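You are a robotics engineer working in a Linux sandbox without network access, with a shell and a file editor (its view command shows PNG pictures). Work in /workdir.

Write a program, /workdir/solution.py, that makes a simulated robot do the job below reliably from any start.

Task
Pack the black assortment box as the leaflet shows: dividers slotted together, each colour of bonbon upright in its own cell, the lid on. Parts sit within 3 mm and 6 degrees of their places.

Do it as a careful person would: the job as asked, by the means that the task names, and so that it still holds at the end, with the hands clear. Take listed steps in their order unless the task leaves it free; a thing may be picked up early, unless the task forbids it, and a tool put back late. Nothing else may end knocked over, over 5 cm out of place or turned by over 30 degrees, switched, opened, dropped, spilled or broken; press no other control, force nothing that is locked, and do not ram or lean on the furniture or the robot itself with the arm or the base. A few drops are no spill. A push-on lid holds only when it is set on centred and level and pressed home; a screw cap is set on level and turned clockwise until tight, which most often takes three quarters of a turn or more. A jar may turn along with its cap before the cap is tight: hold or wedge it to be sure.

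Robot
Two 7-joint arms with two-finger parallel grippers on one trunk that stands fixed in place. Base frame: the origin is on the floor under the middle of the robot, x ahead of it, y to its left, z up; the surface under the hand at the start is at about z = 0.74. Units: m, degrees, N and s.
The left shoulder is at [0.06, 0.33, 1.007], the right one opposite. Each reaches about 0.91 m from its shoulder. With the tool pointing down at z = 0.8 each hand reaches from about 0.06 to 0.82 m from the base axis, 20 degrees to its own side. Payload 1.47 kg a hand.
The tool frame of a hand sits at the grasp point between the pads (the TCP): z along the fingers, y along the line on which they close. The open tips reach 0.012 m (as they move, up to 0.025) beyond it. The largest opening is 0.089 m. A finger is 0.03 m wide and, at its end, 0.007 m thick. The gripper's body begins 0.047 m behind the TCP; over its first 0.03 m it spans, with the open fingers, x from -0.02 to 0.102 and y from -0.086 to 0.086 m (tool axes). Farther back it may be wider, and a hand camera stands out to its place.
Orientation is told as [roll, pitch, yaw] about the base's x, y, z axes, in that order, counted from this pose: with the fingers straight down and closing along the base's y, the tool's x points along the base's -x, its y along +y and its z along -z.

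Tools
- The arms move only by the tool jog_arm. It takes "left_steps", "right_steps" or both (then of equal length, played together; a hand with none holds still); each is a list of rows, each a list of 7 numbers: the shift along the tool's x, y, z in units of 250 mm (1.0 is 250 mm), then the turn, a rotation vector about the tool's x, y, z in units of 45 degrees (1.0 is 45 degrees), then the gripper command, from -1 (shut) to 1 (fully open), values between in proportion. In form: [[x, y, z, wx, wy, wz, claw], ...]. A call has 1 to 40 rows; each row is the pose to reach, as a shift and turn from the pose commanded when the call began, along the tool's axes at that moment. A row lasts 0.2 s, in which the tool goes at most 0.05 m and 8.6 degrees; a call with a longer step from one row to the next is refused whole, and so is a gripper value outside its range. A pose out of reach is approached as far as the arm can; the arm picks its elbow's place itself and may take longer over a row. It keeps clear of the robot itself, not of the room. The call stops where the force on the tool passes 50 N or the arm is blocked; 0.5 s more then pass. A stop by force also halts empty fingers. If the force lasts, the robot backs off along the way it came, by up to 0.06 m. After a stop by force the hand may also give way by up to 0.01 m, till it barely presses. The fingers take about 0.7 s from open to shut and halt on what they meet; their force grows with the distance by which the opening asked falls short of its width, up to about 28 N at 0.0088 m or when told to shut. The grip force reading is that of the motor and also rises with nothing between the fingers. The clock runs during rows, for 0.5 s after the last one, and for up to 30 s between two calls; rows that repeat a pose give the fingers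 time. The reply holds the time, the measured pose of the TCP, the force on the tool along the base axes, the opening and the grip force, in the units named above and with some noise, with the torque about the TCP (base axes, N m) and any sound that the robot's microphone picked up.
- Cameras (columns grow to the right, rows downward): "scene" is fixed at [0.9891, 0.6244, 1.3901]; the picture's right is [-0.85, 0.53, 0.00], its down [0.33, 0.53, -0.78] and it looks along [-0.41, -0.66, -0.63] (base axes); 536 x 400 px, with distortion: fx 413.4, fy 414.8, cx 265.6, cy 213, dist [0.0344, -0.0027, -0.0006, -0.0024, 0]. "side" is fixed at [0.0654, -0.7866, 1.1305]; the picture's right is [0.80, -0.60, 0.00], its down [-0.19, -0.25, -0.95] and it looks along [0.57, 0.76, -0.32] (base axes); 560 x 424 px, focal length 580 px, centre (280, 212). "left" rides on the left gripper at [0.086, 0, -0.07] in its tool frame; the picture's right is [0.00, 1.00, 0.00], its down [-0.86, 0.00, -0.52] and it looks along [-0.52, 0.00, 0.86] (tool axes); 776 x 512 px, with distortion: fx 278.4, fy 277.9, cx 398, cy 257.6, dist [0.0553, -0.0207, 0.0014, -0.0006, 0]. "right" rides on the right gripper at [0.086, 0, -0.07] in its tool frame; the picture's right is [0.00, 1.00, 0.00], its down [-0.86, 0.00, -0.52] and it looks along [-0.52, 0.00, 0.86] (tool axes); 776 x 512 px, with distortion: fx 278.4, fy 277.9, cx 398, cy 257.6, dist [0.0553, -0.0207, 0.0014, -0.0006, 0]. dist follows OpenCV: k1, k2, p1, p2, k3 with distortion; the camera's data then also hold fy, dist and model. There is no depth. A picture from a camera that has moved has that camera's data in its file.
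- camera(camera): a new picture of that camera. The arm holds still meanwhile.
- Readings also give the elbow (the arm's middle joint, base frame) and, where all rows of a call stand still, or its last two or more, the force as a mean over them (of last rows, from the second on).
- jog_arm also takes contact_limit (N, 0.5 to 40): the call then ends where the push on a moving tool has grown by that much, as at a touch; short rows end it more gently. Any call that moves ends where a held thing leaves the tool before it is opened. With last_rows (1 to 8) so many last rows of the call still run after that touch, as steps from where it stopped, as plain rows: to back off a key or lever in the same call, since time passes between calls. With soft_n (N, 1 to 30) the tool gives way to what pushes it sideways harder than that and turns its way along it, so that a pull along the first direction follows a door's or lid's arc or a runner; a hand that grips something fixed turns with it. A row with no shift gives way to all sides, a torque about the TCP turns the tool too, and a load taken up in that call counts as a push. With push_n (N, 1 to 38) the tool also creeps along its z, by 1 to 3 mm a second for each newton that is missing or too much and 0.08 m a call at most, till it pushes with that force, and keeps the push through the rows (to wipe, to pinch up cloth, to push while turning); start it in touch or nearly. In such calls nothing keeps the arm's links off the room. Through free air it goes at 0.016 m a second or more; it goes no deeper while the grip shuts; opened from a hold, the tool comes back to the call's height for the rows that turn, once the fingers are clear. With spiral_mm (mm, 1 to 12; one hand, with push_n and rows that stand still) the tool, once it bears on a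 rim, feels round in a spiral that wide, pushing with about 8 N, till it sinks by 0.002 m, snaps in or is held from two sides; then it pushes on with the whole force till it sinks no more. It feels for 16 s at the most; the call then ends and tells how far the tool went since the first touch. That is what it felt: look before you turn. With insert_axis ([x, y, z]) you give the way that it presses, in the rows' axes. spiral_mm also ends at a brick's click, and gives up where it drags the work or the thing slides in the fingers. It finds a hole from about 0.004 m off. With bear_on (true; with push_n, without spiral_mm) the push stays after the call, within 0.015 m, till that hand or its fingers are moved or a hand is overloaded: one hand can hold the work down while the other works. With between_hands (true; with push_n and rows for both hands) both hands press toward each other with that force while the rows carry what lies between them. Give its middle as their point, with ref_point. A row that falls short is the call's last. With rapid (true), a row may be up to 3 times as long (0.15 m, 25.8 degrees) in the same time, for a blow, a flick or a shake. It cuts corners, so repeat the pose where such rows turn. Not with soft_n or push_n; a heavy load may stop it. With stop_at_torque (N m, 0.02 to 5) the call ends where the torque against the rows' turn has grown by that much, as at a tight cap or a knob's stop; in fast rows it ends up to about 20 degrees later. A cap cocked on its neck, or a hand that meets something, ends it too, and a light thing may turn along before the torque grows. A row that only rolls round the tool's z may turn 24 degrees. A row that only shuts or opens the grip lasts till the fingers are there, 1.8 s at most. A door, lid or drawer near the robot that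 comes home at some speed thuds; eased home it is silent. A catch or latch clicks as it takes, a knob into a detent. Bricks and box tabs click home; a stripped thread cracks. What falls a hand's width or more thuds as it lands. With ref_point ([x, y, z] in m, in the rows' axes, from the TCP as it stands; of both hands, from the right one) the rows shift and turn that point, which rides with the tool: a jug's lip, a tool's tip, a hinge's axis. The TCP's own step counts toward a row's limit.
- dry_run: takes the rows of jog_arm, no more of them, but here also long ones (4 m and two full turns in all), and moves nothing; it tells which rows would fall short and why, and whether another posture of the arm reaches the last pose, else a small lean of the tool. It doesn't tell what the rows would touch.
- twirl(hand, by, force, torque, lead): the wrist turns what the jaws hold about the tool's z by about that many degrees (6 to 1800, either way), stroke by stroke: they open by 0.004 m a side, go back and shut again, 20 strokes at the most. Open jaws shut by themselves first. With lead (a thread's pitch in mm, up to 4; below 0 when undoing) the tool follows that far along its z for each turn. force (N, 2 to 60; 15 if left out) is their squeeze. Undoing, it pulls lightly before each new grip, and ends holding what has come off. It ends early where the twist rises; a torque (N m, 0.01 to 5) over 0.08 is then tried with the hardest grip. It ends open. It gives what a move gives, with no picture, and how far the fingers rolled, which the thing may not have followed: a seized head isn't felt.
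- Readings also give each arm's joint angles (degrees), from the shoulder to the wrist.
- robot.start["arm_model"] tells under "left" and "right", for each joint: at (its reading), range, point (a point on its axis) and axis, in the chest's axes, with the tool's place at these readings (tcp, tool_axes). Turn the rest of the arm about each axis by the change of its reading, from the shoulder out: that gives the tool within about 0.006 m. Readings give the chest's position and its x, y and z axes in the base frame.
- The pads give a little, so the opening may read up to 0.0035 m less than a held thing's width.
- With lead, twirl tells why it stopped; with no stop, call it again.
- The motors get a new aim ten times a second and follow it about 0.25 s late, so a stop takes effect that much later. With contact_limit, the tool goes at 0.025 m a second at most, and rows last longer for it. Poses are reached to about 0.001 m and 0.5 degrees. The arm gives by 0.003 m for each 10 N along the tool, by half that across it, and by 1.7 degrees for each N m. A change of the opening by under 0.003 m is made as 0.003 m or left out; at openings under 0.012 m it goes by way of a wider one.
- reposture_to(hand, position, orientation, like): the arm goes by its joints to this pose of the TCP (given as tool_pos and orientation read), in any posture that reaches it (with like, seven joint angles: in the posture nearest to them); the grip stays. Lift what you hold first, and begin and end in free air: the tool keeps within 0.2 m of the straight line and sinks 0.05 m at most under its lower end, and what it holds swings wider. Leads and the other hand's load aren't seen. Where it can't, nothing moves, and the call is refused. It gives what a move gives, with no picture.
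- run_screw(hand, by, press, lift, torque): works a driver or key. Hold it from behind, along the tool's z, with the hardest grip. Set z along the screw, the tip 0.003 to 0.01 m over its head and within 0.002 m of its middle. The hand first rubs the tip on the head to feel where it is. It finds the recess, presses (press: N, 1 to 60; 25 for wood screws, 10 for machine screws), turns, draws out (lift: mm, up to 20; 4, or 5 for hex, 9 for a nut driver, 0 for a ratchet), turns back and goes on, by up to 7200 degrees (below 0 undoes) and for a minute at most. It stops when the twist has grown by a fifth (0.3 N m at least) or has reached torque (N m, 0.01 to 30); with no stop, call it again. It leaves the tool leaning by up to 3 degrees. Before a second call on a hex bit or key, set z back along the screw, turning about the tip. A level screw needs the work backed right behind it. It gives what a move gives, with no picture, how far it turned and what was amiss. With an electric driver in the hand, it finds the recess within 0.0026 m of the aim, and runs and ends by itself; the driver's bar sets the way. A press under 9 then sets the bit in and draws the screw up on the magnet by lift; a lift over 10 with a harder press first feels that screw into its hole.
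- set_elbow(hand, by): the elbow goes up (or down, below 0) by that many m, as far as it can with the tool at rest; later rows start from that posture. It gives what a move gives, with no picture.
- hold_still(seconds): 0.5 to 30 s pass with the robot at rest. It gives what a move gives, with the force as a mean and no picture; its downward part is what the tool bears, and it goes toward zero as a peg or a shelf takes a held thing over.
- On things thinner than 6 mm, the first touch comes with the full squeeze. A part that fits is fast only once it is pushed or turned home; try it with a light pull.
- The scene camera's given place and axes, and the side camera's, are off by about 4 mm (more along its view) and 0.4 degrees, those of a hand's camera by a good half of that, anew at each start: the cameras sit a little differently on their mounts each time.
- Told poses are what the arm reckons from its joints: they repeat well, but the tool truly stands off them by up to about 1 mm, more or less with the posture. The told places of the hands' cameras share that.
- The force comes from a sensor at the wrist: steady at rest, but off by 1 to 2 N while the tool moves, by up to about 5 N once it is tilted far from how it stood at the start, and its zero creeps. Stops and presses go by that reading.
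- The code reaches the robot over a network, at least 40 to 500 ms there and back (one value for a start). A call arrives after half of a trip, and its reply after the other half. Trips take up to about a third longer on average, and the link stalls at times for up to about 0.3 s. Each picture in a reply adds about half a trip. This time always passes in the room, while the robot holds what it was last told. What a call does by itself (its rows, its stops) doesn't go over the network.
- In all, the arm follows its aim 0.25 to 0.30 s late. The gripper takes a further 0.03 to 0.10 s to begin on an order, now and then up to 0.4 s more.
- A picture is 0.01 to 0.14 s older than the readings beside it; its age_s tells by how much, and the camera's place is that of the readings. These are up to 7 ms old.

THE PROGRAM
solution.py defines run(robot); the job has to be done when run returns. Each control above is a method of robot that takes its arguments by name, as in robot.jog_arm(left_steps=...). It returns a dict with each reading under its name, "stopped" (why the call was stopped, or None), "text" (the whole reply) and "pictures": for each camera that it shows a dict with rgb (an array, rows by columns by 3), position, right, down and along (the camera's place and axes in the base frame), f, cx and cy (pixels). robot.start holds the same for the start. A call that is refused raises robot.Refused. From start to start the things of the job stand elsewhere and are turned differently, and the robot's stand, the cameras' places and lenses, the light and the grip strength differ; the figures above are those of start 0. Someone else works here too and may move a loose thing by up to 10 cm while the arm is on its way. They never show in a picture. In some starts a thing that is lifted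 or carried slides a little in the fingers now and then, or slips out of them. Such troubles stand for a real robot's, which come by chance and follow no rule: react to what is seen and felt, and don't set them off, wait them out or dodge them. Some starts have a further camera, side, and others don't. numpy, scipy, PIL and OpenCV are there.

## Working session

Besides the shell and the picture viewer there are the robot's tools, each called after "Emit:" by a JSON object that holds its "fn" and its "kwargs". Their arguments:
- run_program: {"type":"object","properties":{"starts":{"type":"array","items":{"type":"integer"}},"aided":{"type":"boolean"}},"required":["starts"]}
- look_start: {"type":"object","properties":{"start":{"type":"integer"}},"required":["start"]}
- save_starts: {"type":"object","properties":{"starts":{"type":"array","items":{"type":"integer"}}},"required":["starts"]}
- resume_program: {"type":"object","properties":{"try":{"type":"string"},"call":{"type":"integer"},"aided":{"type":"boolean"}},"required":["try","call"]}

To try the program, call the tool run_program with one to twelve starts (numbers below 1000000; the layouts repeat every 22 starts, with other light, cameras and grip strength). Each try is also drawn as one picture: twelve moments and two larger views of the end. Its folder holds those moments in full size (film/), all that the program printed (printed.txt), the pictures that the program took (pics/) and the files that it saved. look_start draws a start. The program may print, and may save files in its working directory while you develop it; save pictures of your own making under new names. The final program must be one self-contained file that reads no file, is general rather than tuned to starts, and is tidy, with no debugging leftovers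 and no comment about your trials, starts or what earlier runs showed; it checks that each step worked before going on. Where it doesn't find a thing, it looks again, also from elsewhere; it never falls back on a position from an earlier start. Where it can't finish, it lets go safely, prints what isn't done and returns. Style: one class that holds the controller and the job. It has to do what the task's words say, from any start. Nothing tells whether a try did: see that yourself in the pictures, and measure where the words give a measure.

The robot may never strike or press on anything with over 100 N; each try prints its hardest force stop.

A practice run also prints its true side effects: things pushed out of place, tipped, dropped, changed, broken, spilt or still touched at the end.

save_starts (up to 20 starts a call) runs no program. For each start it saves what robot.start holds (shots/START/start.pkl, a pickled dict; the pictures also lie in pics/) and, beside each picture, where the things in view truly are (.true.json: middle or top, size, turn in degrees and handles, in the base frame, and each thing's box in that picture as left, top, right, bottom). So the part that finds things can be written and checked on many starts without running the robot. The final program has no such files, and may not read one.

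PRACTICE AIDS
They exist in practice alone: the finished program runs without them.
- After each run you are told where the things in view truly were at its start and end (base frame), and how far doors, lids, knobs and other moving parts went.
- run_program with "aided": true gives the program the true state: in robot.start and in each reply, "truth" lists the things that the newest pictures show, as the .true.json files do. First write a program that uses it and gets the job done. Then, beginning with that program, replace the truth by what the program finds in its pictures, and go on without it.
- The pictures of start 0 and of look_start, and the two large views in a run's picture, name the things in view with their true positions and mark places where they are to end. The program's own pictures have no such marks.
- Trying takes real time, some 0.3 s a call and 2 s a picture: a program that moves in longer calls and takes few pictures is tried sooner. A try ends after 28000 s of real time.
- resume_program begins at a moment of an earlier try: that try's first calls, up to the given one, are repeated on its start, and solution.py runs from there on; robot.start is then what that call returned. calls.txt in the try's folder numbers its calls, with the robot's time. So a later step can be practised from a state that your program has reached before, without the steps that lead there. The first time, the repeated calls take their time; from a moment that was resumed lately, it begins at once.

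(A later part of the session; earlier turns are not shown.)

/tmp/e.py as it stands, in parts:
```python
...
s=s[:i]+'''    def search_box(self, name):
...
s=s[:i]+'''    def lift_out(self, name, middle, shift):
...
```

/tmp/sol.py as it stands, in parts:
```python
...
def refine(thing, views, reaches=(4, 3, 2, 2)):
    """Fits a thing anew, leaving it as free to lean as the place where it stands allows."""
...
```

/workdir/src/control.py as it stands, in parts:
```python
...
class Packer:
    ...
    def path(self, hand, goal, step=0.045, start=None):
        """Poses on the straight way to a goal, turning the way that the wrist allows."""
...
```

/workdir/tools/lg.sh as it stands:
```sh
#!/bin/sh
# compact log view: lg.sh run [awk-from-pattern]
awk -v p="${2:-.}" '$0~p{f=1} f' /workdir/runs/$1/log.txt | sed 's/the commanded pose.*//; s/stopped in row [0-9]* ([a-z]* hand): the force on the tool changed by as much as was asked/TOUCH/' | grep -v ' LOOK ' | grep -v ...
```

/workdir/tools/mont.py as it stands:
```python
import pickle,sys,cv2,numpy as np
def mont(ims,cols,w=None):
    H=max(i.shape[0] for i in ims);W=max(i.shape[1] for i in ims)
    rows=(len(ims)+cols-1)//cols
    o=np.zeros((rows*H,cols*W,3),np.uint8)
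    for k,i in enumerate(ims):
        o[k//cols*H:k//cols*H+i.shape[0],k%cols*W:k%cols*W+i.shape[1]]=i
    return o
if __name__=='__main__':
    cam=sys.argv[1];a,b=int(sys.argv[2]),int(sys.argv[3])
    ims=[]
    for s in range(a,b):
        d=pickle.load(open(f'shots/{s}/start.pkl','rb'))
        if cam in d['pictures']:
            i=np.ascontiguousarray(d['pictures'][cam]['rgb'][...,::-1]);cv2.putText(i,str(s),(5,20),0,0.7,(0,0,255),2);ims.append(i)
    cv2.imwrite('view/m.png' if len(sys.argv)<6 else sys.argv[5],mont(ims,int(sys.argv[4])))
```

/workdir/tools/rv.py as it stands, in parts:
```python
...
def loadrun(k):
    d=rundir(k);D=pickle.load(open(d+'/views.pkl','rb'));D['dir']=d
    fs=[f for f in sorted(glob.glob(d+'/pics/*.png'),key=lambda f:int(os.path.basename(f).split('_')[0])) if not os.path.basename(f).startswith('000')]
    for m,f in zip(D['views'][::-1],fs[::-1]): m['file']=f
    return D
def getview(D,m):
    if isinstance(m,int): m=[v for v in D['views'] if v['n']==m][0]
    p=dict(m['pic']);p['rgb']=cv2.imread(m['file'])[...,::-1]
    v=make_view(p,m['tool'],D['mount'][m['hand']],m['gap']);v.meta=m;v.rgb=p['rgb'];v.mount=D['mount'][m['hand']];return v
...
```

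Emit:
{"fn": "run_program", "kwargs": {"starts": [44,45,46,48,49,50,51,52,53,54,56,58], "aided": true}}

```text
start 44: the program ran to its end; ended at 344 s after 167 calls; force stops 0; side effects: none; picture: runs/035_start44/film.png
truly, at the start (base frame, m): long divider middle [0.636, 0.201, 0.755], turned -92.0 degrees; short divider middle [0.556, 0.203, 0.755], turned -92.0 degrees; short divider middle [0.596, 0.202, 0.755], turned -92.0 degrees; lemon bonbon middle [0.432, 0.042, 0.753], turned 23.0 degrees; espresso bonbon middle [0.606, -0.443, 0.753], turned -84.0 degrees; cherry bonbon middle [0.786, -0.134, 0.753], turned -52.0 degrees; apricot bonbon middle [0.546, -0.053, 0.753], turned -141.0 degrees; coconut bonbon middle [0.462, -0.385, 0.753], turned -57.0 degrees; lime bonbon middle [0.523, -0.296, 0.761], turned -30.0 degrees; clear gift lid middle [0.745, 0.262, 0.766], turned -100.0 degrees; rose bonbon middle [0.538, -0.226, 0.761], turned -85.0 degrees; marble slab middle [0.572, -0.251, 0.744], turned -85.0 degrees; blueberry bonbon middle [0.605, -0.275, 0.761], turned -85.0 degrees
truly, at the end (base frame, m): long divider middle [0.653, -0.041, 0.757], turned -90.0 degrees; short divider middle [0.653, -0.02, 0.757], turned 0.0 degrees; short divider middle [0.653, -0.062, 0.757], turned 0.0 degrees; lemon bonbon middle [0.673, -0.082, 0.759], turned -65.0 degrees; espresso bonbon middle [0.631, -0.082, 0.759], turned -146.0 degrees; cherry bonbon middle [0.673, 0.001, 0.759], turned -49.0 degrees; apricot bonbon middle [0.631, -0.041, 0.759], turned 164.0 degrees; coconut bonbon middle [0.632, 0.001, 0.759], turned 149.0 degrees; lime bonbon middle [0.674, -0.041, 0.759], turned 177.0 degrees; clear gift lid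 middle [0.653, -0.042, 0.772], turned 90.0 degrees; rose bonbon middle [0.538, -0.226, 0.761], turned -85.0 degrees; blueberry bonbon middle [0.605, -0.275, 0.761], turned -85.0 degrees; marble slab middle [0.572, -0.251, 0.744], turned -85.0 degrees; divider holder middle [0.596, 0.202, 0.746], turned -92.0 degrees

start 45: the program ran to its end; ended at 347 s after 190 calls; force stops 0; side effects: none; picture: runs/035_start45/film.png
truly, at the start (base frame, m): long divider middle [0.687, 0.258, 0.755], turned -103.0 degrees; short divider middle [0.609, 0.275, 0.755], turned -103.0 degrees; short divider middle [0.648, 0.267, 0.755], turned -103.0 degrees; lemon bonbon middle [0.506, 0.022, 0.753], turned 22.0 degrees; espresso bonbon middle [0.644, -0.179, 0.761], turned 162.0 degrees; cherry bonbon middle [0.451, -0.099, 0.753], turned 120.0 degrees; apricot bonbon middle [0.761, -0.155, 0.753], turned -21.0 degrees; coconut bonbon middle [0.758, 0.052, 0.753], turned -107.0 degrees; lime bonbon middle [0.607, -0.287, 0.761], turned -103.0 degrees; clear gift lid middle [0.835, 0.293, 0.766], turned -64.0 degrees; rose bonbon middle [0.596, -0.189, 0.761], turned -86.0 degrees; marble slab middle [0.629, -0.214, 0.744], turned -86.0 degrees; blueberry bonbon middle [0.661, -0.239, 0.761], turned -86.0 degrees; divider holder middle [0.648, 0.267, 0.746], turned -103.0 degrees; assortment box middle [0.653, 0.06, 0.751], turned -90.0 degrees
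truly, at the end (base frame, m): long divider middle [0.654, 0.059, 0.757], turned 90.0 degrees; short divider middle [0.655, 0.08, 0.757], turned 180.0 degrees; short divider middle [0.654, 0.038, 0.757], turned 180.0 degrees; lemon bonbon middle [0.675, 0.016, 0.759], turned -78.0 degrees; espresso bonbon middle [0.634, 0.016, 0.759], turned -106.0 degrees; cherry bonbon middle [0.675, 0.101, 0.759], turned -87.0 degrees; apricot bonbon middle [0.633, 0.059, 0.759], turned -22.0 degrees; coconut bonbon middle [0.633, 0.101, 0.759], turned -105.0 degrees; lime bonbon middle [0.676, 0.058, 0.759], turned -17.0 degrees; clear gift lid middle [0.655, 0.059, 0.772], turned -90.0 degrees; divider holder middle [0.648, 0.267, 0.746], turned -103.0 degrees; rose bonbon middle [0.596, -0.189, 0.761], turned -86.0 degrees; blueberry bonbon middle [0.661, -0.239, 0.761], turned -86.0 degrees; marble slab middle [0.629, -0.214, 0.744], turned -86.0 degrees

start 46: the program ran to its end; ended at 314 s after 167 calls; force stops 0; side effects: none; picture: runs/035_start46/film.png
truly, at the start (base frame, m): long divider middle [0.637, 0.268, 0.755], turned -75.0 degrees; short divider middle [0.559, 0.247, 0.755], turned -75.0 degrees; short divider middle [0.598, 0.258, 0.755], turned -75.0 degrees; lemon bonbon middle [0.471, -0.175, 0.753], turned 144.0 degrees; espresso bonbon middle [0.415, 0.019, 0.753], turned -165.0 degrees; cherry bonbon middle [0.677, -0.39, 0.753], turned -46.0 degrees; apricot bonbon middle [0.69, -0.147, 0.761], turned -61.0 degrees; coconut bonbon middle [0.768, 0.077, 0.753], turned 175.0 degrees; lime bonbon middle [0.739, -0.332, 0.753], turned -60.0 degrees; clear gift lid middle [0.822, 0.342, 0.766], turned -113.0 degrees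; rose bonbon middle [0.607, -0.177, 0.761], turned -89.0 degrees; marble slab middle [0.638, -0.203, 0.744], turned -89.0 degrees; blueberry bonbon middle [0.669, -0.23, 0.761], turned -89.0 degrees; divider holder middle [0.598, 0.258, 0.746], turned -75.0 degrees; assortment box middle [0.653, 0.06, 0.751], turned -90.0 degrees
truly, at the end (base frame, m): long divider middle [0.654, 0.059, 0.757], turned -90.0 degrees; short divider middle [0.654, 0.08, 0.757], turned 0.0 degrees; short divider middle [0.654, 0.038, 0.757], turned 0.0 degrees; lemon bonbon middle [0.676, 0.016, 0.759], turned 27.0 degrees; espresso bonbon middle [0.633, 0.018, 0.759], turned -11.0 degrees; cherry bonbon middle [0.675, 0.102, 0.759], turned 15.0 degrees; apricot bonbon middle [0.633, 0.059, 0.759], turned -118.0 degrees; coconut bonbon middle [0.633, 0.102, 0.759], turned 172.0 degrees; lime bonbon middle [0.675, 0.059, 0.759], turned -28.0 degrees; clear gift lid middle [0.655, 0.059, 0.772], turned -90.0 degrees; divider holder middle [0.598, 0.258, 0.746], turned -75.0 degrees; rose bonbon middle [0.607, -0.177, 0.761], turned -89.0 degrees; blueberry bonbon middle [0.669, -0.23, 0.761], turned -89.0 degrees; marble slab middle [0.638, -0.203, 0.744], turned -89.0 degrees

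start 48: the program ran to its end; ended at 300 s after 168 calls; force stops 0; side effects: none; picture: runs/035_start48/film.png
truly, at the start (base frame, m): long divider middle [0.625, 0.169, 0.755], turned -103.0 degrees; short divider middle [0.547, 0.187, 0.755], turned -103.0 degrees; short divider middle [0.586, 0.178, 0.755], turned -103.0 degrees; lemon bonbon middle [0.717, -0.04, 0.753], turned -49.0 degrees; espresso bonbon middle [0.489, 0.002, 0.753], turned 165.0 degrees; cherry bonbon middle [0.421, -0.117, 0.753], turned -171.0 degrees; apricot bonbon middle [0.436, -0.193, 0.753], turned 14.0 degrees; coconut bonbon middle [0.72, -0.188, 0.753], turned -122.0 degrees; lime bonbon middle [0.611, -0.478, 0.753], turned -111.0 degrees; clear gift lid middle [0.775, 0.239, 0.766], turned -160.0 degrees; rose bonbon middle [0.552, -0.258, 0.761], turned -90.0 degrees; marble slab middle [0.583, -0.285, 0.744], turned -90.0 degrees; blueberry bonbon middle [0.614, -0.312, 0.761], turned -90.0 degrees; assortment box middle [0.603, -0.04, 0.751], turned -90.0 degrees; divider holder middle [0.586, 0.178, 0.746], turned -103.0 degrees
truly, at the end (base frame, m): long divider middle [0.604, -0.041, 0.757], turned -90.0 degrees; short divider middle [0.605, -0.02, 0.757], turned 0.0 degrees; short divider middle [0.605, -0.062, 0.757], turned 0.0 degrees; lemon bonbon middle [0.626, -0.083, 0.759], turned -74.0 degrees; espresso bonbon middle [0.581, -0.083, 0.759], turned -50.0 degrees; cherry bonbon middle [0.625, 0.002, 0.759], turned -168.0 degrees; apricot bonbon middle [0.584, -0.039, 0.759], turned 49.0 degrees; coconut bonbon middle [0.583, 0.002, 0.759], turned -67.0 degrees; lime bonbon middle [0.625, -0.041, 0.759], turned -115.0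 degrees; clear gift lid middle [0.604, -0.041, 0.772], turned 90.0 degrees; rose bonbon middle [0.552, -0.258, 0.761], turned -90.0 degrees; blueberry bonbon middle [0.614, -0.312, 0.761], turned -90.0 degrees; marble slab middle [0.583, -0.285, 0.744], turned -90.0 degrees; divider holder middle [0.586, 0.178, 0.746], turned -103.0 degrees

start 49: the program ran to its end; ended at 298 s after 174 calls; force stops 0; side effects: none; picture: runs/035_start49/film.png
truly, at the start (base frame, m): long divider middle [0.59, 0.277, 0.755], turned -107.0 degrees; short divider middle [0.514, 0.301, 0.755], turned -107.0 degrees; short divider middle [0.552, 0.289, 0.755], turned -107.0 degrees; lemon bonbon middle [0.4, -0.178, 0.753], turned -110.0 degrees; espresso bonbon middle [0.747, -0.127, 0.753], turned 64.0 degrees; cherry bonbon middle [0.499, -0.112, 0.753], turned 136.0 degrees; apricot bonbon middle [0.494, 0.146, 0.753], turned 38.0 degrees; coconut bonbon middle [0.797, -0.349, 0.753], turned 94.0 degrees; lime bonbon middle [0.543, 0.085, 0.753], turned -59.0 degrees; clear gift lid middle [0.738, 0.366, 0.766], turned -68.0 degrees; rose bonbon middle [0.602, -0.158, 0.761], turned -90.0 degrees; marble slab middle [0.633, -0.185, 0.744], turned -90.0 degrees; assortment box middle [0.653, 0.06, 0.751], turned -90.0 degrees; divider holder middle [0.552, 0.289, 0.746], turned -107.0 degrees; blueberry bonbon middle [0.664, -0.212, 0.761], turned -90.0 degrees
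truly, at the end (base frame, m): long divider middle [0.654, 0.059, 0.757], turned 90.0 degrees; short divider middle [0.654, 0.08, 0.757], turned -180.0 degrees; short divider middle [0.654, 0.038, 0.757], turned -180.0 degrees; lemon bonbon middle [0.676, 0.017, 0.759], turned 126.0 degrees; espresso bonbon middle [0.634, 0.017, 0.759], turned 56.0 degrees; cherry bonbon middle [0.675, 0.102, 0.759], turned -13.0 degrees; apricot bonbon middle [0.634, 0.058, 0.759], turned 131.0 degrees; coconut bonbon middle [0.633, 0.101, 0.759], turned 1.0 degrees; lime bonbon middle [0.675, 0.058, 0.759], turned 96.0 degrees; clear gift lid middle [0.738, 0.366, 0.766], turned -68.0 degrees; divider holder middle [0.551, 0.289, 0.746], turned -107.0 degrees; rose bonbon middle [0.602, -0.158, 0.761], turned -90.0 degrees; blueberry bonbon middle [0.664, -0.212, 0.761], turned -90.0 degrees; marble slab middle [0.633, -0.185, 0.744], turned -90.0 degrees
Stopped: the lid could not be gripped. Not done: lid.

start 50: the program ran to its end; ended at 282 s after 170 calls; force stops 0; side effects: none; picture: runs/035_start50/film.png
truly, at the start (base frame, m): long divider middle [0.63, 0.314, 0.755], turned -64.0 degrees; short divider middle [0.558, 0.279, 0.755], turned -64.0 degrees; short divider middle [0.594, 0.297, 0.755], turned -64.0 degrees; lemon bonbon middle [0.449, 0.051, 0.753], turned -3.0 degrees; espresso bonbon middle [0.717, -0.012, 0.753], turned 5.0 degrees; cherry bonbon middle [0.486, -0.274, 0.753], turned -96.0 degrees; apricot bonbon middle [0.502, 0.07, 0.753], turned -78.0 degrees; coconut bonbon middle [0.493, -0.127, 0.753], turned -7.0 degrees; lime bonbon middle [0.704, -0.228, 0.753], turned 164.0 degrees; clear gift lid middle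 [0.843, 0.292, 0.766], turned 168.0 degrees; divider holder middle [0.594, 0.297, 0.746], turned -64.0 degrees; rose bonbon middle [0.552, -0.108, 0.761], turned -90.0 degrees; assortment box middle [0.603, 0.11, 0.751], turned -90.0 degrees; blueberry bonbon middle [0.614, -0.162, 0.761], turned -90.0 degrees; marble slab middle [0.583, -0.135, 0.744], turned -90.0 degrees
truly, at the end (base frame, m): long divider middle [0.604, 0.111, 0.757], turned -90.0 degrees; short divider middle [0.605, 0.09, 0.757], turned 0.0 degrees; short divider middle [0.604, 0.132, 0.757], turned 0.0 degrees; lemon bonbon middle [0.625, 0.069, 0.759], turned 57.0 degrees; espresso bonbon middle [0.584, 0.069, 0.759], turned -41.0 degrees; cherry bonbon middle [0.625, 0.153, 0.759], turned -95.0 degrees; apricot bonbon middle [0.583, 0.111, 0.759], turned -47.0 degrees; coconut bonbon middle [0.583, 0.153, 0.759], turned -99.0 degrees; lime bonbon middle [0.624, 0.112, 0.759], turned -161.0 degrees; clear gift lid middle [0.605, 0.111, 0.772], turned 90.0 degrees; divider holder middle [0.595, 0.297, 0.746], turned -64.0 degrees; blueberry bonbon middle [0.614, -0.162, 0.761], turned -90.0 degrees

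start 51: the program ran to its end; ended at 304 s after 156 calls; force stops 0; side effects: none; picture: runs/035_start51/film.png
truly, at the start (base frame, m): long divider middle [0.624, 0.286, 0.755], turned -67.0 degrees; short divider middle [0.551, 0.255, 0.755], turned -67.0 degrees; short divider middle [0.588, 0.27, 0.755], turned -67.0 degrees; lemon bonbon middle [0.755, 0.077, 0.753], turned -164.0 degrees; espresso bonbon middle [0.533, 0.083, 0.753], turned 156.0 degrees; cherry bonbon middle [0.425, -0.193, 0.753], turned 94.0 degrees; apricot bonbon middle [0.731, -0.206, 0.753], turned -22.0 degrees; coconut bonbon middle [0.493, -0.07, 0.753], turned -168.0 degrees; lime bonbon middle [0.562, -0.324, 0.753], turned -142.0 degrees; clear gift lid middle [0.826, 0.349, 0.766], turned 27.0 degrees; divider holder middle [0.588, 0.27, 0.746], turned -67.0 degrees; rose bonbon middle [0.602, -0.158, 0.761], turned -90.0 degrees; assortment box middle [0.653, 0.06, 0.751], turned -90.0 degrees; marble slab middle [0.633, -0.185, 0.744], turned -90.0 degrees; blueberry bonbon middle [0.664, -0.212, 0.761], turned -90.0 degrees
truly, at the end (base frame, m): long divider middle [0.654, 0.058, 0.757], turned -90.0 degrees; short divider middle [0.654, 0.079, 0.757], turned 0.0 degrees; short divider middle [0.654, 0.038, 0.757], turned 0.0 degrees; lemon bonbon middle [0.676, 0.016, 0.759], turned -133.0 degrees; espresso bonbon middle [0.633, 0.016, 0.759], turned -52.0 degrees; cherry bonbon middle [0.674, 0.1, 0.759], turned 33.0 degrees; apricot bonbon middle [0.634, 0.058, 0.759], turned 72.0 degrees; coconut bonbon middle [0.633, 0.101, 0.759], turned 76.0 degrees; lime bonbon middle [0.674, 0.059, 0.759], turned 8.0 degrees; clear gift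 lid middle [0.654, 0.058, 0.772], turned -90.0 degrees; divider holder middle [0.587, 0.27, 0.746], turned -67.0 degrees; rose bonbon middle [0.602, -0.158, 0.761], turned -90.0 degrees; blueberry bonbon middle [0.664, -0.212, 0.761], turned -90.0 degrees; marble slab middle [0.633, -0.185, 0.744], turned -90.0 degrees

start 52: the program ran to its end; ended at 289 s after 171 calls; force stops 0; side effects: none; picture: runs/035_start52/film.png
truly, at the start (base frame, m): long divider middle [0.633, 0.353, 0.755], turned -98.0 degrees; short divider middle [0.554, 0.363, 0.755], turned -98.0 degrees; short divider middle [0.594, 0.358, 0.755], turned -98.0 degrees; lemon bonbon middle [0.493, 0.047, 0.753], turned -103.0 degrees; espresso bonbon middle [0.525, -0.015, 0.761], turned 157.0 degrees; cherry bonbon middle [0.686, -0.216, 0.753], turned -73.0 degrees; apricot bonbon middle [0.708, 0.142, 0.753], turned -175.0 degrees; coconut bonbon middle [0.614, 0.241, 0.753], turned 132.0 degrees; lime bonbon middle [0.583, -0.29, 0.753], turned 155.0 degrees; clear gift lid middle [0.791, 0.323, 0.766], turned -162.0 degrees; rose bonbon middle [0.518, -0.092, 0.761], turned -101.0 degrees; blueberry bonbon middle [0.569, -0.157, 0.761], turned -101.0 degrees; marble slab middle [0.543, -0.125, 0.744], turned -101.0 degrees; assortment box middle [0.603, 0.11, 0.751], turned -90.0 degrees; divider holder middle [0.594, 0.358, 0.746], turned -98.0 degrees
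truly, at the end (base frame, m): long divider middle [0.604, 0.109, 0.757], turned 90.0 degrees; short divider middle [0.605, 0.131, 0.757], turned 0.0 degrees; short divider middle [0.604, 0.088, 0.757], turned 180.0 degrees; lemon bonbon middle [0.624, 0.069, 0.759], turned 39.0 degrees; espresso bonbon middle [0.583, 0.067, 0.759], turned 156.0 degrees; cherry bonbon middle [0.624, 0.152, 0.759], turned -37.0 degrees; apricot bonbon middle [0.582, 0.109, 0.759], turned -146.0 degrees; coconut bonbon middle [0.584, 0.152, 0.759], turned 133.0 degrees; lime bonbon middle [0.626, 0.108, 0.759], turned 156.0 degrees; clear gift lid middle [0.605, 0.109, 0.772], turned 90.0 degrees; divider holder middle [0.594, 0.358, 0.746], turned -98.0 degrees; blueberry bonbon middle [0.569, -0.157, 0.761], turned -101.0 degrees; marble slab middle [0.543, -0.125, 0.744], turned -101.0 degrees; rose bonbon middle [0.518, -0.092, 0.761], turned -101.0 degrees

start 53: the program ran to its end; ended at 337 s after 167 calls; force stops 0; side effects: none; picture: runs/035_start53/film.png
truly, at the start (base frame, m): long divider middle [0.565, 0.235, 0.755], turned -85.0 degrees; short divider middle [0.486, 0.227, 0.755], turned -85.0 degrees; short divider middle [0.525, 0.231, 0.755], turned -85.0 degrees; lemon bonbon middle [0.467, -0.291, 0.753], turned -29.0 degrees; espresso bonbon middle [0.726, -0.37, 0.753], turned -112.0 degrees; cherry bonbon middle [0.492, -0.084, 0.753], turned 40.0 degrees; apricot bonbon middle [0.57, -0.288, 0.761], turned -124.0 degrees; coconut bonbon middle [0.712, -0.295, 0.753], turned -11.0 degrees; lime bonbon middle [0.648, -0.392, 0.753], turned -48.0 degrees; clear gift lid middle [0.732, 0.296, 0.766], turned -116.0 degrees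; divider holder middle [0.525, 0.231, 0.746], turned -85.0 degrees; assortment box middle [0.603, 0.01, 0.751], turned -90.0 degrees; rose bonbon middle [0.572, -0.173, 0.761], turned -86.0 degrees; blueberry bonbon middle [0.637, -0.222, 0.761], turned -86.0 degrees; marble slab middle [0.605, -0.197, 0.744], turned -86.0 degrees
truly, at the end (base frame, m): long divider middle [0.604, 0.009, 0.757], turned -90.0 degrees; short divider middle [0.604, -0.012, 0.757], turned 0.0 degrees; short divider middle [0.604, 0.03, 0.757], turned 0.0 degrees; lemon bonbon middle [0.625, -0.033, 0.759], turned -33.0 degrees; espresso bonbon middle [0.583, -0.032, 0.759], turned -18.0 degrees; cherry bonbon middle [0.625, 0.051, 0.759], turned 44.0 degrees; apricot bonbon middle [0.582, 0.01, 0.759], turned -94.0 degrees; coconut bonbon middle [0.583, 0.052, 0.759], turned -14.0 degrees; lime bonbon middle [0.625, 0.01, 0.759], turned 53.0 degrees; clear gift lid middle [0.605, 0.009, 0.772], turned 90.0 degrees; divider holder middle [0.525, 0.231, 0.746], turned -85.0 degrees; rose bonbon middle [0.572, -0.173, 0.761], turned -86.0 degrees; blueberry bonbon middle [0.637, -0.222, 0.761], turned -86.0 degrees; marble slab middle [0.605, -0.197, 0.744], turned -86.0 degrees

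start 54: the program ran to its end; ended at 283 s after 159 calls; force stops 0; side effects: none; picture: runs/035_start54/film.png
truly, at the start (base frame, m): long divider middle [0.577, 0.128, 0.755], turned -77.0 degrees; short divider middle [0.499, 0.11, 0.755], turned -77.0 degrees; short divider middle [0.538, 0.119, 0.755], turned -77.0 degrees; lemon bonbon middle [0.714, -0.261, 0.753], turned -68.0 degrees; espresso bonbon middle [0.455, -0.119, 0.753], turned 135.0 degrees; cherry bonbon middle [0.701, -0.189, 0.753], turned -68.0 degrees; apricot bonbon middle [0.673, -0.326, 0.753], turned 118.0 degrees; coconut bonbon middle [0.624, -0.561, 0.753], turned 118.0 degrees; lime bonbon middle [0.698, -0.456, 0.753], turned -131.0 degrees; clear gift lid middle [0.704, 0.206, 0.766], turned -112.0 degrees; rose bonbon middle [0.552, -0.308, 0.761], turned -90.0 degrees; divider holder middle [0.538, 0.119, 0.746], turned -77.0 degrees; marble slab middle [0.583, -0.335, 0.744], turned -90.0 degrees; blueberry bonbon middle [0.614, -0.362, 0.761], turned -90.0 degrees; assortment box middle [0.603, -0.09, 0.751], turned -90.0 degrees
truly, at the end (base frame, m): long divider middle [0.603, -0.091, 0.757], turned -90.0 degrees; short divider middle [0.603, -0.071, 0.757], turned 180.0 degrees; short divider middle [0.604, -0.112, 0.757], turned 180.0 degrees; lemon bonbon middle [0.625, -0.134, 0.759], turned -98.0 degrees; espresso bonbon middle [0.583, -0.132, 0.759], turned 137.0 degrees; cherry bonbon middle [0.624, -0.05, 0.759], turned 80.0 degrees; apricot bonbon middle [0.582, -0.091, 0.759], turned 123.0 degrees; coconut bonbon middle [0.581, -0.049, 0.759], turned -37.0 degrees; lime bonbon middle [0.623, -0.092, 0.759], turned -99.0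 degrees; clear gift lid middle [0.604, -0.092, 0.772], turned 90.0 degrees; rose bonbon middle [0.552, -0.308, 0.761], turned -90.0 degrees; marble slab middle [0.583, -0.335, 0.744], turned -90.0 degrees; blueberry bonbon middle [0.614, -0.362, 0.761], turned -90.0 degrees; divider holder middle [0.537, 0.118, 0.746], turned -77.0 degrees

start 56: the program ran to its end; ended at 325 s after 194 calls; force stops 0; side effects: none; picture: runs/035_start56/film.png
truly, at the start (base frame, m): long divider middle [0.579, 0.145, 0.755], turned -79.0 degrees; short divider middle [0.5, 0.13, 0.755], turned -79.0 degrees; short divider middle [0.539, 0.137, 0.755], turned -79.0 degrees; lemon bonbon middle [0.657, -0.473, 0.753], turned -123.0 degrees; espresso bonbon middle [0.735, -0.238, 0.753], turned -59.0 degrees; cherry bonbon middle [0.448, -0.287, 0.753], turned -60.0 degrees; apricot bonbon middle [0.755, -0.046, 0.753], turned -81.0 degrees; coconut bonbon middle [0.491, -0.177, 0.753], turned -162.0 degrees; lime bonbon middle [0.492, -0.086, 0.753], turned -96.0 degrees; clear gift lid middle [0.793, 0.193, 0.766], turned -12.0 degrees; rose bonbon middle [0.602, -0.258, 0.761], turned -90.0 degrees; blueberry bonbon middle [0.664, -0.312, 0.761], turned -90.0 degrees; marble slab middle [0.633, -0.285, 0.744], turned -90.0 degrees; divider holder middle [0.539, 0.137, 0.746], turned -79.0 degrees; assortment box middle [0.653, -0.04, 0.751], turned -90.0 degrees; leaflet middle [0.947, -0.196, 0.873], turned -101.0 degrees
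truly, at the end (base frame, m): long divider middle [0.654, -0.041, 0.757], turned -90.0 degrees; short divider middle [0.654, -0.02, 0.757], turned 0.0 degrees; short divider middle [0.654, -0.062, 0.757], turned 0.0 degrees; lemon bonbon middle [0.676, -0.083, 0.759], turned -32.0 degrees; espresso bonbon middle [0.634, -0.084, 0.759], turned 3.0 degrees; cherry bonbon middle [0.675, 0.001, 0.759], turned -65.0 degrees; apricot bonbon middle [0.634, -0.042, 0.759], turned -82.0 degrees; coconut bonbon middle [0.633, 0.001, 0.759], turned -137.0 degrees; lime bonbon middle [0.674, -0.042, 0.759], turned 53.0 degrees; clear gift lid middle [0.655, -0.042, 0.772], turned -90.0 degrees; rose bonbon middle [0.602, -0.258, 0.761], turned -90.0 degrees; marble slab middle [0.633, -0.285, 0.744], turned -90.0 degrees; blueberry bonbon middle [0.664, -0.312, 0.761], turned -90.0 degrees; divider holder middle [0.539, 0.137, 0.746], turned -79.0 degrees

start 58: the program ran to its end; ended at 323 s after 152 calls; force stops 0; side effects: none; picture: runs/035_start58/film.png
truly, at the start (base frame, m): long divider middle [0.594, 0.203, 0.755], turned -84.0 degrees; short divider middle [0.515, 0.194, 0.755], turned -84.0 degrees; short divider middle [0.554, 0.198, 0.755], turned -84.0 degrees; lemon bonbon middle [0.457, 0.077, 0.753], turned -11.0 degrees; espresso bonbon middle [0.723, -0.216, 0.753], turned 3.0 degrees; cherry bonbon middle [0.48, -0.35, 0.753], turned 24.0 degrees; apricot bonbon middle [0.54, -0.371, 0.761], turned 7.0 degrees; coconut bonbon middle [0.461, -0.065, 0.753], turned -123.0 degrees; lime bonbon middle [0.452, -0.01, 0.753], turned 119.0 degrees; clear gift lid middle [0.786, 0.178, 0.766], turned 4.0 degrees; rose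 bonbon middle [0.552, -0.258, 0.761], turned -90.0 degrees; marble slab middle [0.583, -0.285, 0.744], turned -90.0 degrees; blueberry bonbon middle [0.614, -0.312, 0.761], turned -90.0 degrees; assortment box middle [0.603, -0.04, 0.751], turned -90.0 degrees; divider holder middle [0.554, 0.198, 0.746], turned -84.0 degrees
truly, at the end (base frame, m): long divider middle [0.604, -0.041, 0.757], turned -90.0 degrees; short divider middle [0.603, -0.021, 0.757], turned 0.0 degrees; short divider middle [0.604, -0.062, 0.757], turned 0.0 degrees; lemon bonbon middle [0.625, -0.084, 0.759], turned -95.0 degrees; espresso bonbon middle [0.582, -0.085, 0.759], turned -145.0 degrees; cherry bonbon middle [0.625, 0.0, 0.759], turned 22.0 degrees; apricot bonbon middle [0.583, -0.042, 0.759], turned -136.0 degrees; coconut bonbon middle [0.582, 0.0, 0.759], turned 24.0 degrees; lime bonbon middle [0.625, -0.041, 0.759], turned -94.0 degrees; clear gift lid middle [0.604, -0.042, 0.772], turned -90.0 degrees; rose bonbon middle [0.552, -0.258, 0.761], turned -90.0 degrees; blueberry bonbon middle [0.614, -0.312, 0.761], turned -90.0 degrees; marble slab middle [0.583, -0.285, 0.744], turned -90.0 degrees; divider holder middle [0.554, 0.198, 0.746], turned -84.0 degrees
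```

```bash
cd /workdir; tools/lg.sh 035_start49 'PUT lid' 200 | cut -c1-170 | head -30; for r in runs/035*; do echo "$r: $(grep '!!' $r/log.txt | grep -v REPOSTURE | cut -c1-60 | sed 's/ *!! //' | sort | uniq -c | tr -s ' ' | tr '\n' ';')"; done
```

```text
== PUT lid at call 149
   PLAN lid [738 367 739] lean 0 left yaw 112 tilt -0 cost -0.18 crowd 0.00 room 0.177 twist -71 spare 0.047
150 t282 take/travel l [737.4 366.4 851.5] e[0.4 -0.3 1.1]0.1 F[0.2 -0.2 -0.1] g42.1/0.1 q[2 -9 -74]
   FIT confirm lid [737.1 367.8 738.9] y111.9 l0.5 d[-0.4 0.8 0.4][-0.1 -0.2 -0.1] 1.00/66 TRUE [738 366 766] y-68 t0
   !! take failed lid
   PLAN lid [737 368 739] lean 0 left yaw 112 tilt -0 cost -0.18 crowd 0.00 room 0.179 twist -71 spare 0.047
152 t283 take/travel l [737.0 367.3 851.1] e[0.6 -0.1 0.3]0.0 F[0.1 -0.2 0.1] g42.1/0.1 q[2 -9 -74]
   FIT confirm lid [737.3 368.1 738.7] y111.8 l0.7 d[0.2 0.2 -0.2][-0.2 -0.1 -0.0] 1.00/66 TRUE [738 366 766] y-68 t0
   !! take failed lid
   PLAN lid [737 368 739] lean 1 left yaw 112 tilt -0 cost -0.18 crowd 0.00 room 0.177 twist -71 spare 0.048
154 t284 take/travel l [737.1 367.2 851.1] e[0.7 -0.0 0.4]0.2 F[0.4 -0.5 0.1] g42.1/0.0 q[2 -9 -74]
   FIT confirm lid [737.3 368.2 738.6] y111.9 l0.7 d[0.1 0.2 -0.2][-0.1 0.1 0.0] 1.00/66 TRUE [738 366 766] y-68 t0
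   !! take failed lid
   PLAN lid [737 368 739] lean 1 left yaw 112 tilt -0 cost -0.18 crowd 0.00 room 0.179 twist -71 spare 0.048
156 t285 take/travel l [737.1 367.2 851.1] e[0.7 -0.2 0.4]0.1 F[0.1 -0.2 0.3] g42.1/0.1 q[2 -9 -74]
   FIT confirm lid [737.3 368.5 738.5] y111.8 l0.8 d[-0.0 0.5 -0.3][-0.2 0.0 -0.0] 1.00/66 TRUE [738 366 766] y-68 t0
   !! take failed lid
   PLAN lid [737 368 739] lean 1 left yaw 112 tilt -0 cost -0.18 crowd 0.00 room 0.179 twist -71 spare 0.048
158 t286 take/travel l [736.4 368.2 851.3] e[0.3 0.4 0.8]0.2 F[0.0 -0.4 0.2] g42.1/0.1 q[2 -9 -74]
   FIT confirm lid [737.1 368.3 738.4] y111.9 l0.8 d[-0.1 -0.0 -0.2][-0.1 -0.2 0.0] 1.00/66 TRUE [738 366 766] y-68 t0
   !! take failed lid
   PLAN lid [737 368 739] lean 1 left yaw 112 tilt -0 cost -0.18 crowd 0.00 room 0.177 twist -71 spare 0.048
160 t288 take/travel l [737.0 366.9 851.2] e[0.7 -0.0 0.7]0.3 F[0.2 -0.2 0.0] g42.1/0.2 q[2 -9 -74]
   FIT confirm lid [737.1 368.0 738.6] y111.9 l0.5 d[-0.0 0.0 -0.0][0.1 0.2 0.0] 1.00/66 TRUE [738 366 766] y-68 t0
   !! take failed lid
   PLAN lid [737 368 739] lean 0 left yaw 112 tilt -0 cost -0.18 crowd 0.00 room 0.179 twist -71 spare 0.047
162 t289 take/travel l [736.9 367.0 851.1] e[0.5 -0.5 0.4]0.1 F[0.2 -0.2 0.3] g42.1/0.1 q[2 -9 -74]
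   FIT confirm lid [737.0 368.2 738.6] y111.9 l0.5 d[-0.1 0.3 -0.3][-0.1 -0.1 0.0] 1.00/66 TRUE [738 366 766] y-68 t0
   !! take failed lid
   PLAN lid [737 368 739] lean 0 left yaw 112 tilt -0 cost -0.18 crowd 0.00 room 0.179 twist -71 spare 0.047
runs/035_start44:  1 nudge;
runs/035_start45:  1 search coconut; 1 search lemon; 1 search_box coconut; 1 search_box lemon; 1 take failed coconut; 1 take failed lemon; 1 take failed lid;
runs/035_start46:  1 126 t233 drop_in/carry/travel r [649.6 1.6 842.2] e[16.5 -56; 1 nudge; 1 take failed lemon;
runs/035_start48:  2 nudge;
runs/035_start49:  2 nudge; 12 take failed lid;
runs/035_start50:  1 nudge; 1 search espresso; 1 set_down; 1 start_afresh espresso left;
runs/035_start51: 
runs/035_start52:  3 nudge;
runs/035_start53:  1 30 t58 slide_home/carry/travel l [483.7 246.2 840.7] e[-100.; 1 nudge; 1 search short divider; 1 start_afresh short divider left;
runs/035_start54: 
runs/035_start56:  3 nudge; 1 search lid; 1 take failed lid;
runs/035_start58: 
```

```bash
cd /workdir && cat > /tmp/v.py <<'EOF'
import sys; sys.path.insert(0,'/workdir/tools')
from rv import *
for run in sorted(r for r in os.listdir('runs') if r.startswith('035')):
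    D=loadrun(run); k=max(n for n in D['states'] if len(D['states'][n]['done'])==9 and any(s.name=='lid' for s in D['states'][n]['sightings']) and n<max(D['states']))
    lid=max((s for s in D['states'][k]['sightings'] if s.name=='lid'),key=lambda s:s.votes)
    out=[]
    for m in [m for m in D['views'] if m['n']>k and m['who'].endswith('take')][:2]:
        v=getview(D,m); f=refine(lid,[v],(8,5,3,2)); out.append(f"{f.share:.2f}/{f.count} {np.round(f.doubt*1e3,2)}")
    print(run,out)
EOF
python /tmp/v.py; for x in '45 PUT lid' '56 PUT lid'; do set -- $x; tools/lg.sh 035_start$1 "$2 $3" 200 | cut -c1-150 | head -12; done
```

```text
035_start44 ['1.00/66 [1.41 0.29 1.21]', '0.94/62 [1.56 0.24 0.74]']
035_start45 ['0.65/44 [3.   0.49 1.96]', '0.65/44 [3.   0.52 1.93]']
035_start46 ['1.00/68 [0.15 0.4  0.22]', '0.76/35 [0.62 0.44 1.01]']
035_start48 ['1.00/66 [1.23 0.27 1.17]', '0.95/63 [1.46 0.22 0.69]']
035_start49 ['1.00/66 [1.54 0.28 1.15]', '1.00/66 [1.52 0.28 1.14]']
035_start50 ['1.00/76 [0.28 0.3  0.73]', '1.00/76 [0.19 0.24 0.64]']
035_start51 ['1.00/76 [0.35 0.29 0.9 ]', '0.99/75 [0.23 0.23 0.63]']
035_start52 ['1.00/66 [1.29 0.29 1.28]', '0.98/65 [1.43 0.23 0.77]']
035_start53 ['1.00/66 [1.45 0.27 1.05]', '0.91/60 [1.55 0.22 0.57]']
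035_start54 ['1.00/66 [1.47 0.27 1.06]', '0.91/60 [1.59 0.22 0.57]']
035_start56 ['0.00/0 [3. 3. 3.]', '0.00/0 [3. 3. 3.]']
035_start58 ['1.00/76 [0.47 0.3  1.05]', '1.00/66 [1.33 0.23 0.78]']
== PUT lid at call 172
   PLAN lid [839 286 742] lean 1 left yaw -155 tilt 21 cost 0.94 crowd 0.00 room 0.058 twist 33 spare 0.025
173 t312 take/travel l [814.4 274.3 849.5] e[-0.2 -0.9 -1.3]0.2 F[0.5 0.9 0.1] g75.7/0.0 q[20 -23 28]
   FIT confirm lid [838.6 285.6 740.6] y115.5 l1.3 d[0.1 0.0 -1.3][1.7 0.4 0.4] 0.65/44 TRUE [835 293 766] y-64 t0
   !! take failed lid
   PLAN lid [836 293 740] lean 1 left yaw -155 tilt 20 cost 0.90 crowd 0.00 room 0.064 twist 33 spare 0.027
176 t321 take/travel l [813.0 282.7 848.5] e[0.5 0.0 -0.6]0.4 F[0.4 0.8 0.0] g75.7/0.1 q[20 -24 28]
   FIT confirm lid [836.1 293.0 739.9] y115.5 l0.8 d[0.2 -0.1 -0.2][-0.1 0.2 0.0] 1.00/68 TRUE [835 293 766] y-64 t0
178 t324 take l [828.5 289.6 802.3] e[0.1 -0.4 0.3]0.5 F[-0.1 0.1 0.4] g75.7/0.1 q[17 -23 27]
   FIT study lid [836.1 293.1 739.9] y115.3 l0.6 d[-0.0 0.1 -0.0][-0.0 -0.9 -0.2] 1.00/114 TRUE [835 293 766] y-64 t0
   FIT study lid [836.2 293.2 739.9] y115.3 l0.7 d[0.1 0.1 0.0][-0.1 0.1 0.0] 1.00/46 TRUE [835 293 766] y-64 t0
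180 t326 take/close_on/set_gap l [828.2 290.1 801.8] e[-0.2 0.2 -0.3]0.3 F[-0.2 0.6 0.3] g52.0/23.2 q[17 -23 27]
== PUT lid at call 162
   PLAN lid [792 193 740] lean 0 left yaw 169 tilt 12 cost 0.27 crowd 0.00 room 0.135 twist -1 spare 0.036
163 t278 take/travel l [777.2 196.7 853.2] e[0.6 0.2 0.8]0.2 F[-0.3 0.4 -0.1] g42.0/0.0 q[19 -15 -8]
   FIT confirm lid [792.4 193.3 739.8] y168.7 l0.3 d[0.0 0.0 0.0][0.0 0.0 0.0] 0.00/0 TRUE [805 251 766] y-13 t0
   !! take failed lid
   !! search lid
165 t280 locate/search/look_down/travel l [692.4 158.4 879.6] e[-0.0 0.1 -0.5]0.2 F[-0.4 0.4 0.2] g42.0/0.1 q[36 -23 9]
167 t282 locate/search/look_down/travel l [762.4 228.1 880.3] e[-0.0 -0.2 0.2]0.2 F[-0.4 0.3 0.0] g42.0/0.0 q[23 -21 1]
   FIT refit_box box [654.8 -37.7 740.3] y-89.9 l0.0 d[0.6 2.6 0.3][-0.0 -0.0 -0.0] 0.42/55 TRUE [654 -41 751] y-90 t0
170 t289 locate/survey l [500.3 259.5 979.9] e[0.3 -0.5 -0.1]0.2 F[-0.3 0.3 -0.3] g42.0/0.0 q[28 -19 11]
170 t289 locate/survey r [500.1 -259.6 979.8] e[0.1 0.4 -0.2]0.2 F[0.3 0.3 -0.1] g29.6/0.1 q[20 -11 10]
173 t291 locate/survey l [540.3 239.9 980.5] e[0.3 -0.1 0.5]0.3 F[-0.3 0.3 0.0] g42.0/0.1 q[26 -14 24]
```

```bash
cd /workdir && tools/lg.sh 035_start45 "PUT lemon" 200 | grep -v refit| cut -c1-150 | head -12; echo; tools/lg.sh 035_start45 "PUT coconut" 200 | grep -v refit| cut -c1-150 | head -12; echo;  tools/lg.sh 035_start46 "PUT lemon" 200 | cut -c1-150 | head -8; echo; tools/lg.sh 035_start46 "PUT apricot" 200 | cut -c1-260 | sed -n '7,16p'; echo; tools/lg.sh 035_start50 "PUT espresso" 200 | cut -c1-150 | head -24
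```

```text
== PUT lemon at call 80
   PLAN lemon [507 22 752] lean 0 left yaw -165 tilt -0 cost -0.28 crowd 0.00 room 0.260 twist 50 spare 0.182
82 t162 take/travel l [506.4 21.1 823.9] e[-0.1 -0.5 0.4]0.2 F[-0.1 0.7 0.1] g43.6/0.1 q[33 2 51]
   FIT confirm lemon [506.8 22.0 752.1] y-0.0 l0.0 d[0.3 0.4 0.5][0.0 0.0 -0.0] 0.96/47 TRUE [506 22 753] y22 t0
84 t165 take l [506.9 22.1 775.4] e[-0.3 0.0 0.6]0.2 F[-0.1 0.5 0.2] g43.6/0.1 q[33 1 51]
   FIT stance lemon [506.8 21.9 752.0] y-0.0 l0.0 d[-0.4 -0.1 -0.8][0.0 0.0 -0.0] 0.46/47 TRUE [552 -27 753] y17 t0
86 t166 take/let_go/set_gap l [507.8 21.8 775.5] e[0.7 -0.3 0.6]0.2 F[-0.1 0.2 0.0] g43.9/0.1 q[33 1 51]
87 t168 take/let_go l [507.7 22.4 820.3] e[0.6 0.4 0.4]0.2 F[-0.2 0.1 -0.3] g43.6/0.1 q[33 2 50]
   !! take failed lemon
   !! search_box lemon
88 t170 locate/search_box/look_down/travel l [589.3 58.2 850.5] e[0.1 -0.5 0.4]0.3 F[-0.1 0.2 -0.7] g43.6/0.1 q[30 -2 38]
   !! search lemon

== PUT coconut at call 105
   PLAN coconut [755 61 756] lean 0 left yaw 150 tilt 16 cost 0.23 crowd 0.00 room 0.042 twist -10 spare 0.050
106 t199 take/travel l [738.4 71.0 825.5] e[0.6 0.1 -0.2]0.4 F[0.2 0.5 0.0] g43.9/0.0 q[15 7 -9]
   FIT confirm coconut [759.2 55.9 754.8] y0.0 l0.0 d[4.3 -5.1 -1.7][-0.0 -0.0 0.0] 0.26/9 TRUE [758 52 753] y-107 t0
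108 t203 take l [753.6 55.2 774.8] e[0.0 0.3 -0.3]0.4 F[0.2 0.4 0.2] g43.9/0.1 q[17 7 -8]
   FIT stance coconut [758.6 51.9 752.8] y-24.0 l21.5 d[-0.2 0.0 -1.2][4.1 21.2 -23.6] 0.87/61 TRUE [758 52 753] y-107 t0
110 t205 take/let_go/set_gap l [753.5 55.3 775.0] e[-0.1 0.3 -0.0]0.2 F[0.0 0.2 0.0] g43.9/0.0 q[17 7 -8]
111 t206 take/let_go l [742.0 61.2 817.8] e[-0.8 -0.0 -0.5]0.2 F[-0.4 0.4 -0.4] g43.9/0.1 q[16 7 -8]
   !! take failed coconut
   PLAN coconut [759 52 753] lean 21 left yaw 156 tilt 3 cost 240.55 crowd 0.00 room 0.012 twist -2 spare -0.016
   !! search_box coconut
112 t209 locate/search_box/look_down/travel l [597.7 90.4 850.0] e[-0.4 -0.4 -0.1]0.2 F[0.0 0.4 -0.5] g43.9/0.0 q[16 8 -5]

== PUT lemon at call 90
   PLAN lemon [471 -176 754] lean 0 left yaw 75 tilt -0 cost -0.16 crowd 0.00 room 0.364 twist -54 spare 0.073
92 t175 take/travel l [471.8 -175.3 825.6] e[0.5 0.4 -0.1]0.2 F[0.2 -0.3 -0.2] g44.0/0.1 q[55 -6 -57]
   FIT confirm lemon [471.3 -175.7 753.7] y0.0 l0.0 d[0.0 0.0 0.0][0.0 0.0 0.0] 0.00/0 TRUE [527 -94 753] y150 t0
   FIT stance lemon [471.3 -175.7 752.0] y0.0 l0.0 d[0.0 0.0 -1.7][0.0 0.0 0.0] 0.00/0 TRUE [527 -94 753] y150 t0
   !! take failed lemon
   PLAN lemon [527 -95 751] lean 0 left yaw -165 tilt -0 cost -0.19 crowd 0.00 room 0.261 twist 57 spare 0.093
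94 t180 take/travel l [527.2 -94.6 823.6] e[0.2 0.7 0.3]0.2 F[-0.1 -0.3 -0.3] g44.0/0.2 q[64 -30 43]

124 t229 take/close_on/settle r [690.3 -146.4 782.7] e[0.5 0.1 0.7]0.3 F[0.1 -0.2 0.2] g44.0/0.2 q[165 -128 -35]
125 t230 take/close_on/set_gap r [690.6 -147.1 782.4] e[0.8 -0.6 0.4]0.2 F[0.1 -0.2 0.3] g27.5/5.3 q[165 -128 -36]
126 t233 drop_in/carry/travel r [649.6 1.6 842.2] e[16.5 -56.8 25.6]16.0 F[0.6 -0.7 0.2] g27.5/5.5 q[175 -90 25] !! right hand out of reach, approached as far as the arm can: row 11 (row 11: joint 1 a
127 t238 drop_in/carry/travel/rest r [379.8 -459.0 980.1] e[-0.2 1.0 0.1]0.4 F[0.0 -0.1 -0.3] g27.5/5.5 q[78 -53 36]
128 !! REPOSTURE right [23.6, -32.6, -38.8, 137.8, -21.0, 70.1, -3.0] None
129 t244 drop_in/carry/travel r [633.0 57.5 816.6] e[-0.1 -0.9 0.0]0.2 F[0.4 -0.2 -0.1] g27.5/5.3 q[42 -15 13]
   HELD apricot true-thought(tool) [0.8 0.3 0.6] tilt 0 vs 0
   FIT refit_box box [653.5 59.6 739.4] y-90.0 l0.0 d[-1.0 1.1 -0.6][-0.0 -0.0 0.0] 0.60/95 TRUE [654 59 751] y-90 t0
131 t246 drop_in r [632.3 58.3 794.2] e[0.2 -1.2 -0.2]0.3 F[0.2 -0.4 -0.3] g27.5/5.0 q[42 -15 13]
132 t247 drop_in/settle r [632.5 59.2 794.5] e[0.4 -0.7 -0.0]0.2 F[0.1 -0.4 -0.3] g27.5/5.0 q[42 -15 14]

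== PUT espresso at call 124
   PLAN espresso [716 -12 754] lean 0 left yaw 135 tilt 24 cost 0.52 crowd 0.00 room 0.037 twist -22 spare 0.081
125 t206 take/travel l [695.5 8.9 819.1] e[0.0 0.3 -0.2]0.2 F[0.3 -0.3 -0.2] g44.5/0.0 q[22 4 -30]
   FIT confirm espresso [718.7 -14.3 761.6] y0.0 l0.0 d[2.5 -2.2 8.1][0.0 0.0 0.0] 0.86/31 TRUE [717 -12 753] y5 t0
127 t208 take l [712.4 -7.9 782.4] e[-0.0 0.1 -0.1]0.2 F[0.2 -0.1 0.2] g44.5/0.1 q[23 4 -29]
   FIT stance espresso [717.0 -12.6 752.2] y0.0 l0.0 d[-1.8 1.7 -10.3][-0.0 -0.0 0.0] 0.72/47 TRUE [717 -12 753] y5 t0
129 t210 take/close_on/settle l [710.2 -5.9 772.4] e[-0.5 0.4 0.2]0.3 F[0.3 -0.4 -0.1] g44.5/0.1 q[23 4 -29]
130 t211 take/close_on/set_gap l [710.7 -6.0 772.1] e[0.2 0.2 -0.2]0.1 F[0.3 -0.4 -0.2] g27.2/3.5 q[23 4 -29]
131 t215 drop_in/carry/travel l [586.7 75.8 814.2] e[0.1 -0.2 0.1]0.3 F[0.2 -0.3 0.5] g27.2/4.0 q[-3 26 -97]
   HELD espresso true-thought(tool) [-0.8 0.3 -0.4] tilt 0 vs 0
   FIT refit_box box [604.5 108.8 739.6] y-89.8 l0.0 d[-0.7 -0.4 -0.4][0.0 0.0 0.2] 0.62/25 TRUE [604 110 751] y-90 t0
   !! start_afresh espresso left
   !! set_down
133 t221 start_afresh/empty/set_down/travel l [452.1 85.1 790.4] e[0.3 -0.2 -0.4]0.1 F[-0.1 0.0 -0.5] g27.2/3.7 q[66 -28 104]
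134 t224 start_afresh/empty/set_down l [451.7 85.2 771.8] e[-0.1 -0.1 2.0]0.2 F[0.3 -0.3 -0.5] g27.2/4.4 q[66 -28 106] TOUCH; 
135 t225 start_afresh/empty/let_go/set_gap l [451.7 85.2 771.8] e[0.0 0.0 0.0]0.0 F[0.4 -0.1 -0.6] g44.2/0.0 q[66 -28 106]
136 t226 start_afresh/empty/let_go l [434.4 76.1 812.5] e[-0.8 0.4 -0.1]0.1 F[0.4 0.1 -0.8] g44.2/0.0 q[68 -27 105]
   !! search espresso
137 t229 start_afresh/search/look_down/travel l [343.6 8.0 879.7] e[0.5 -0.6 -0.4]0.3 F[0.0 0.1 -0.3] g44.2/0.1 q[73 -18 100]
139 t231 start_afresh/search/look_down/travel l [413.2 78.5 879.9] e[0.1 -0.1 -0.2]0.3 F[0.0 0.0 -0.4] g44.2/0.0 q[66 -25 88]
   FIT refit_box box [604.8 109.0 739.6] y-90.2 l0.0 d[-0.4 -0.2 -0.4][0.0 0.0 -0.3] 0.74/48 TRUE [604 110 751] y-90 t0
   PLAN espresso [461 92 763] lean 0 left yaw -135 tilt -0 cost -0.43 crowd 0.00 room 0.236 twist 76 spare 0.258
141 t234 take/travel l [461.1 91.3 835.4] e[0.4 -0.2 0.2]0.1 F[-0.2 0.2 0.2] g44.2/0.0 q[57 -27 70]
   FIT confirm espresso [460.5 90.3 753.3] y-0.0 l0.0 d[-0.2 -1.3 -9.8][-0.0 0.0 -0.0] 0.94/33 TRUE [459 91 753] y80 t0
```

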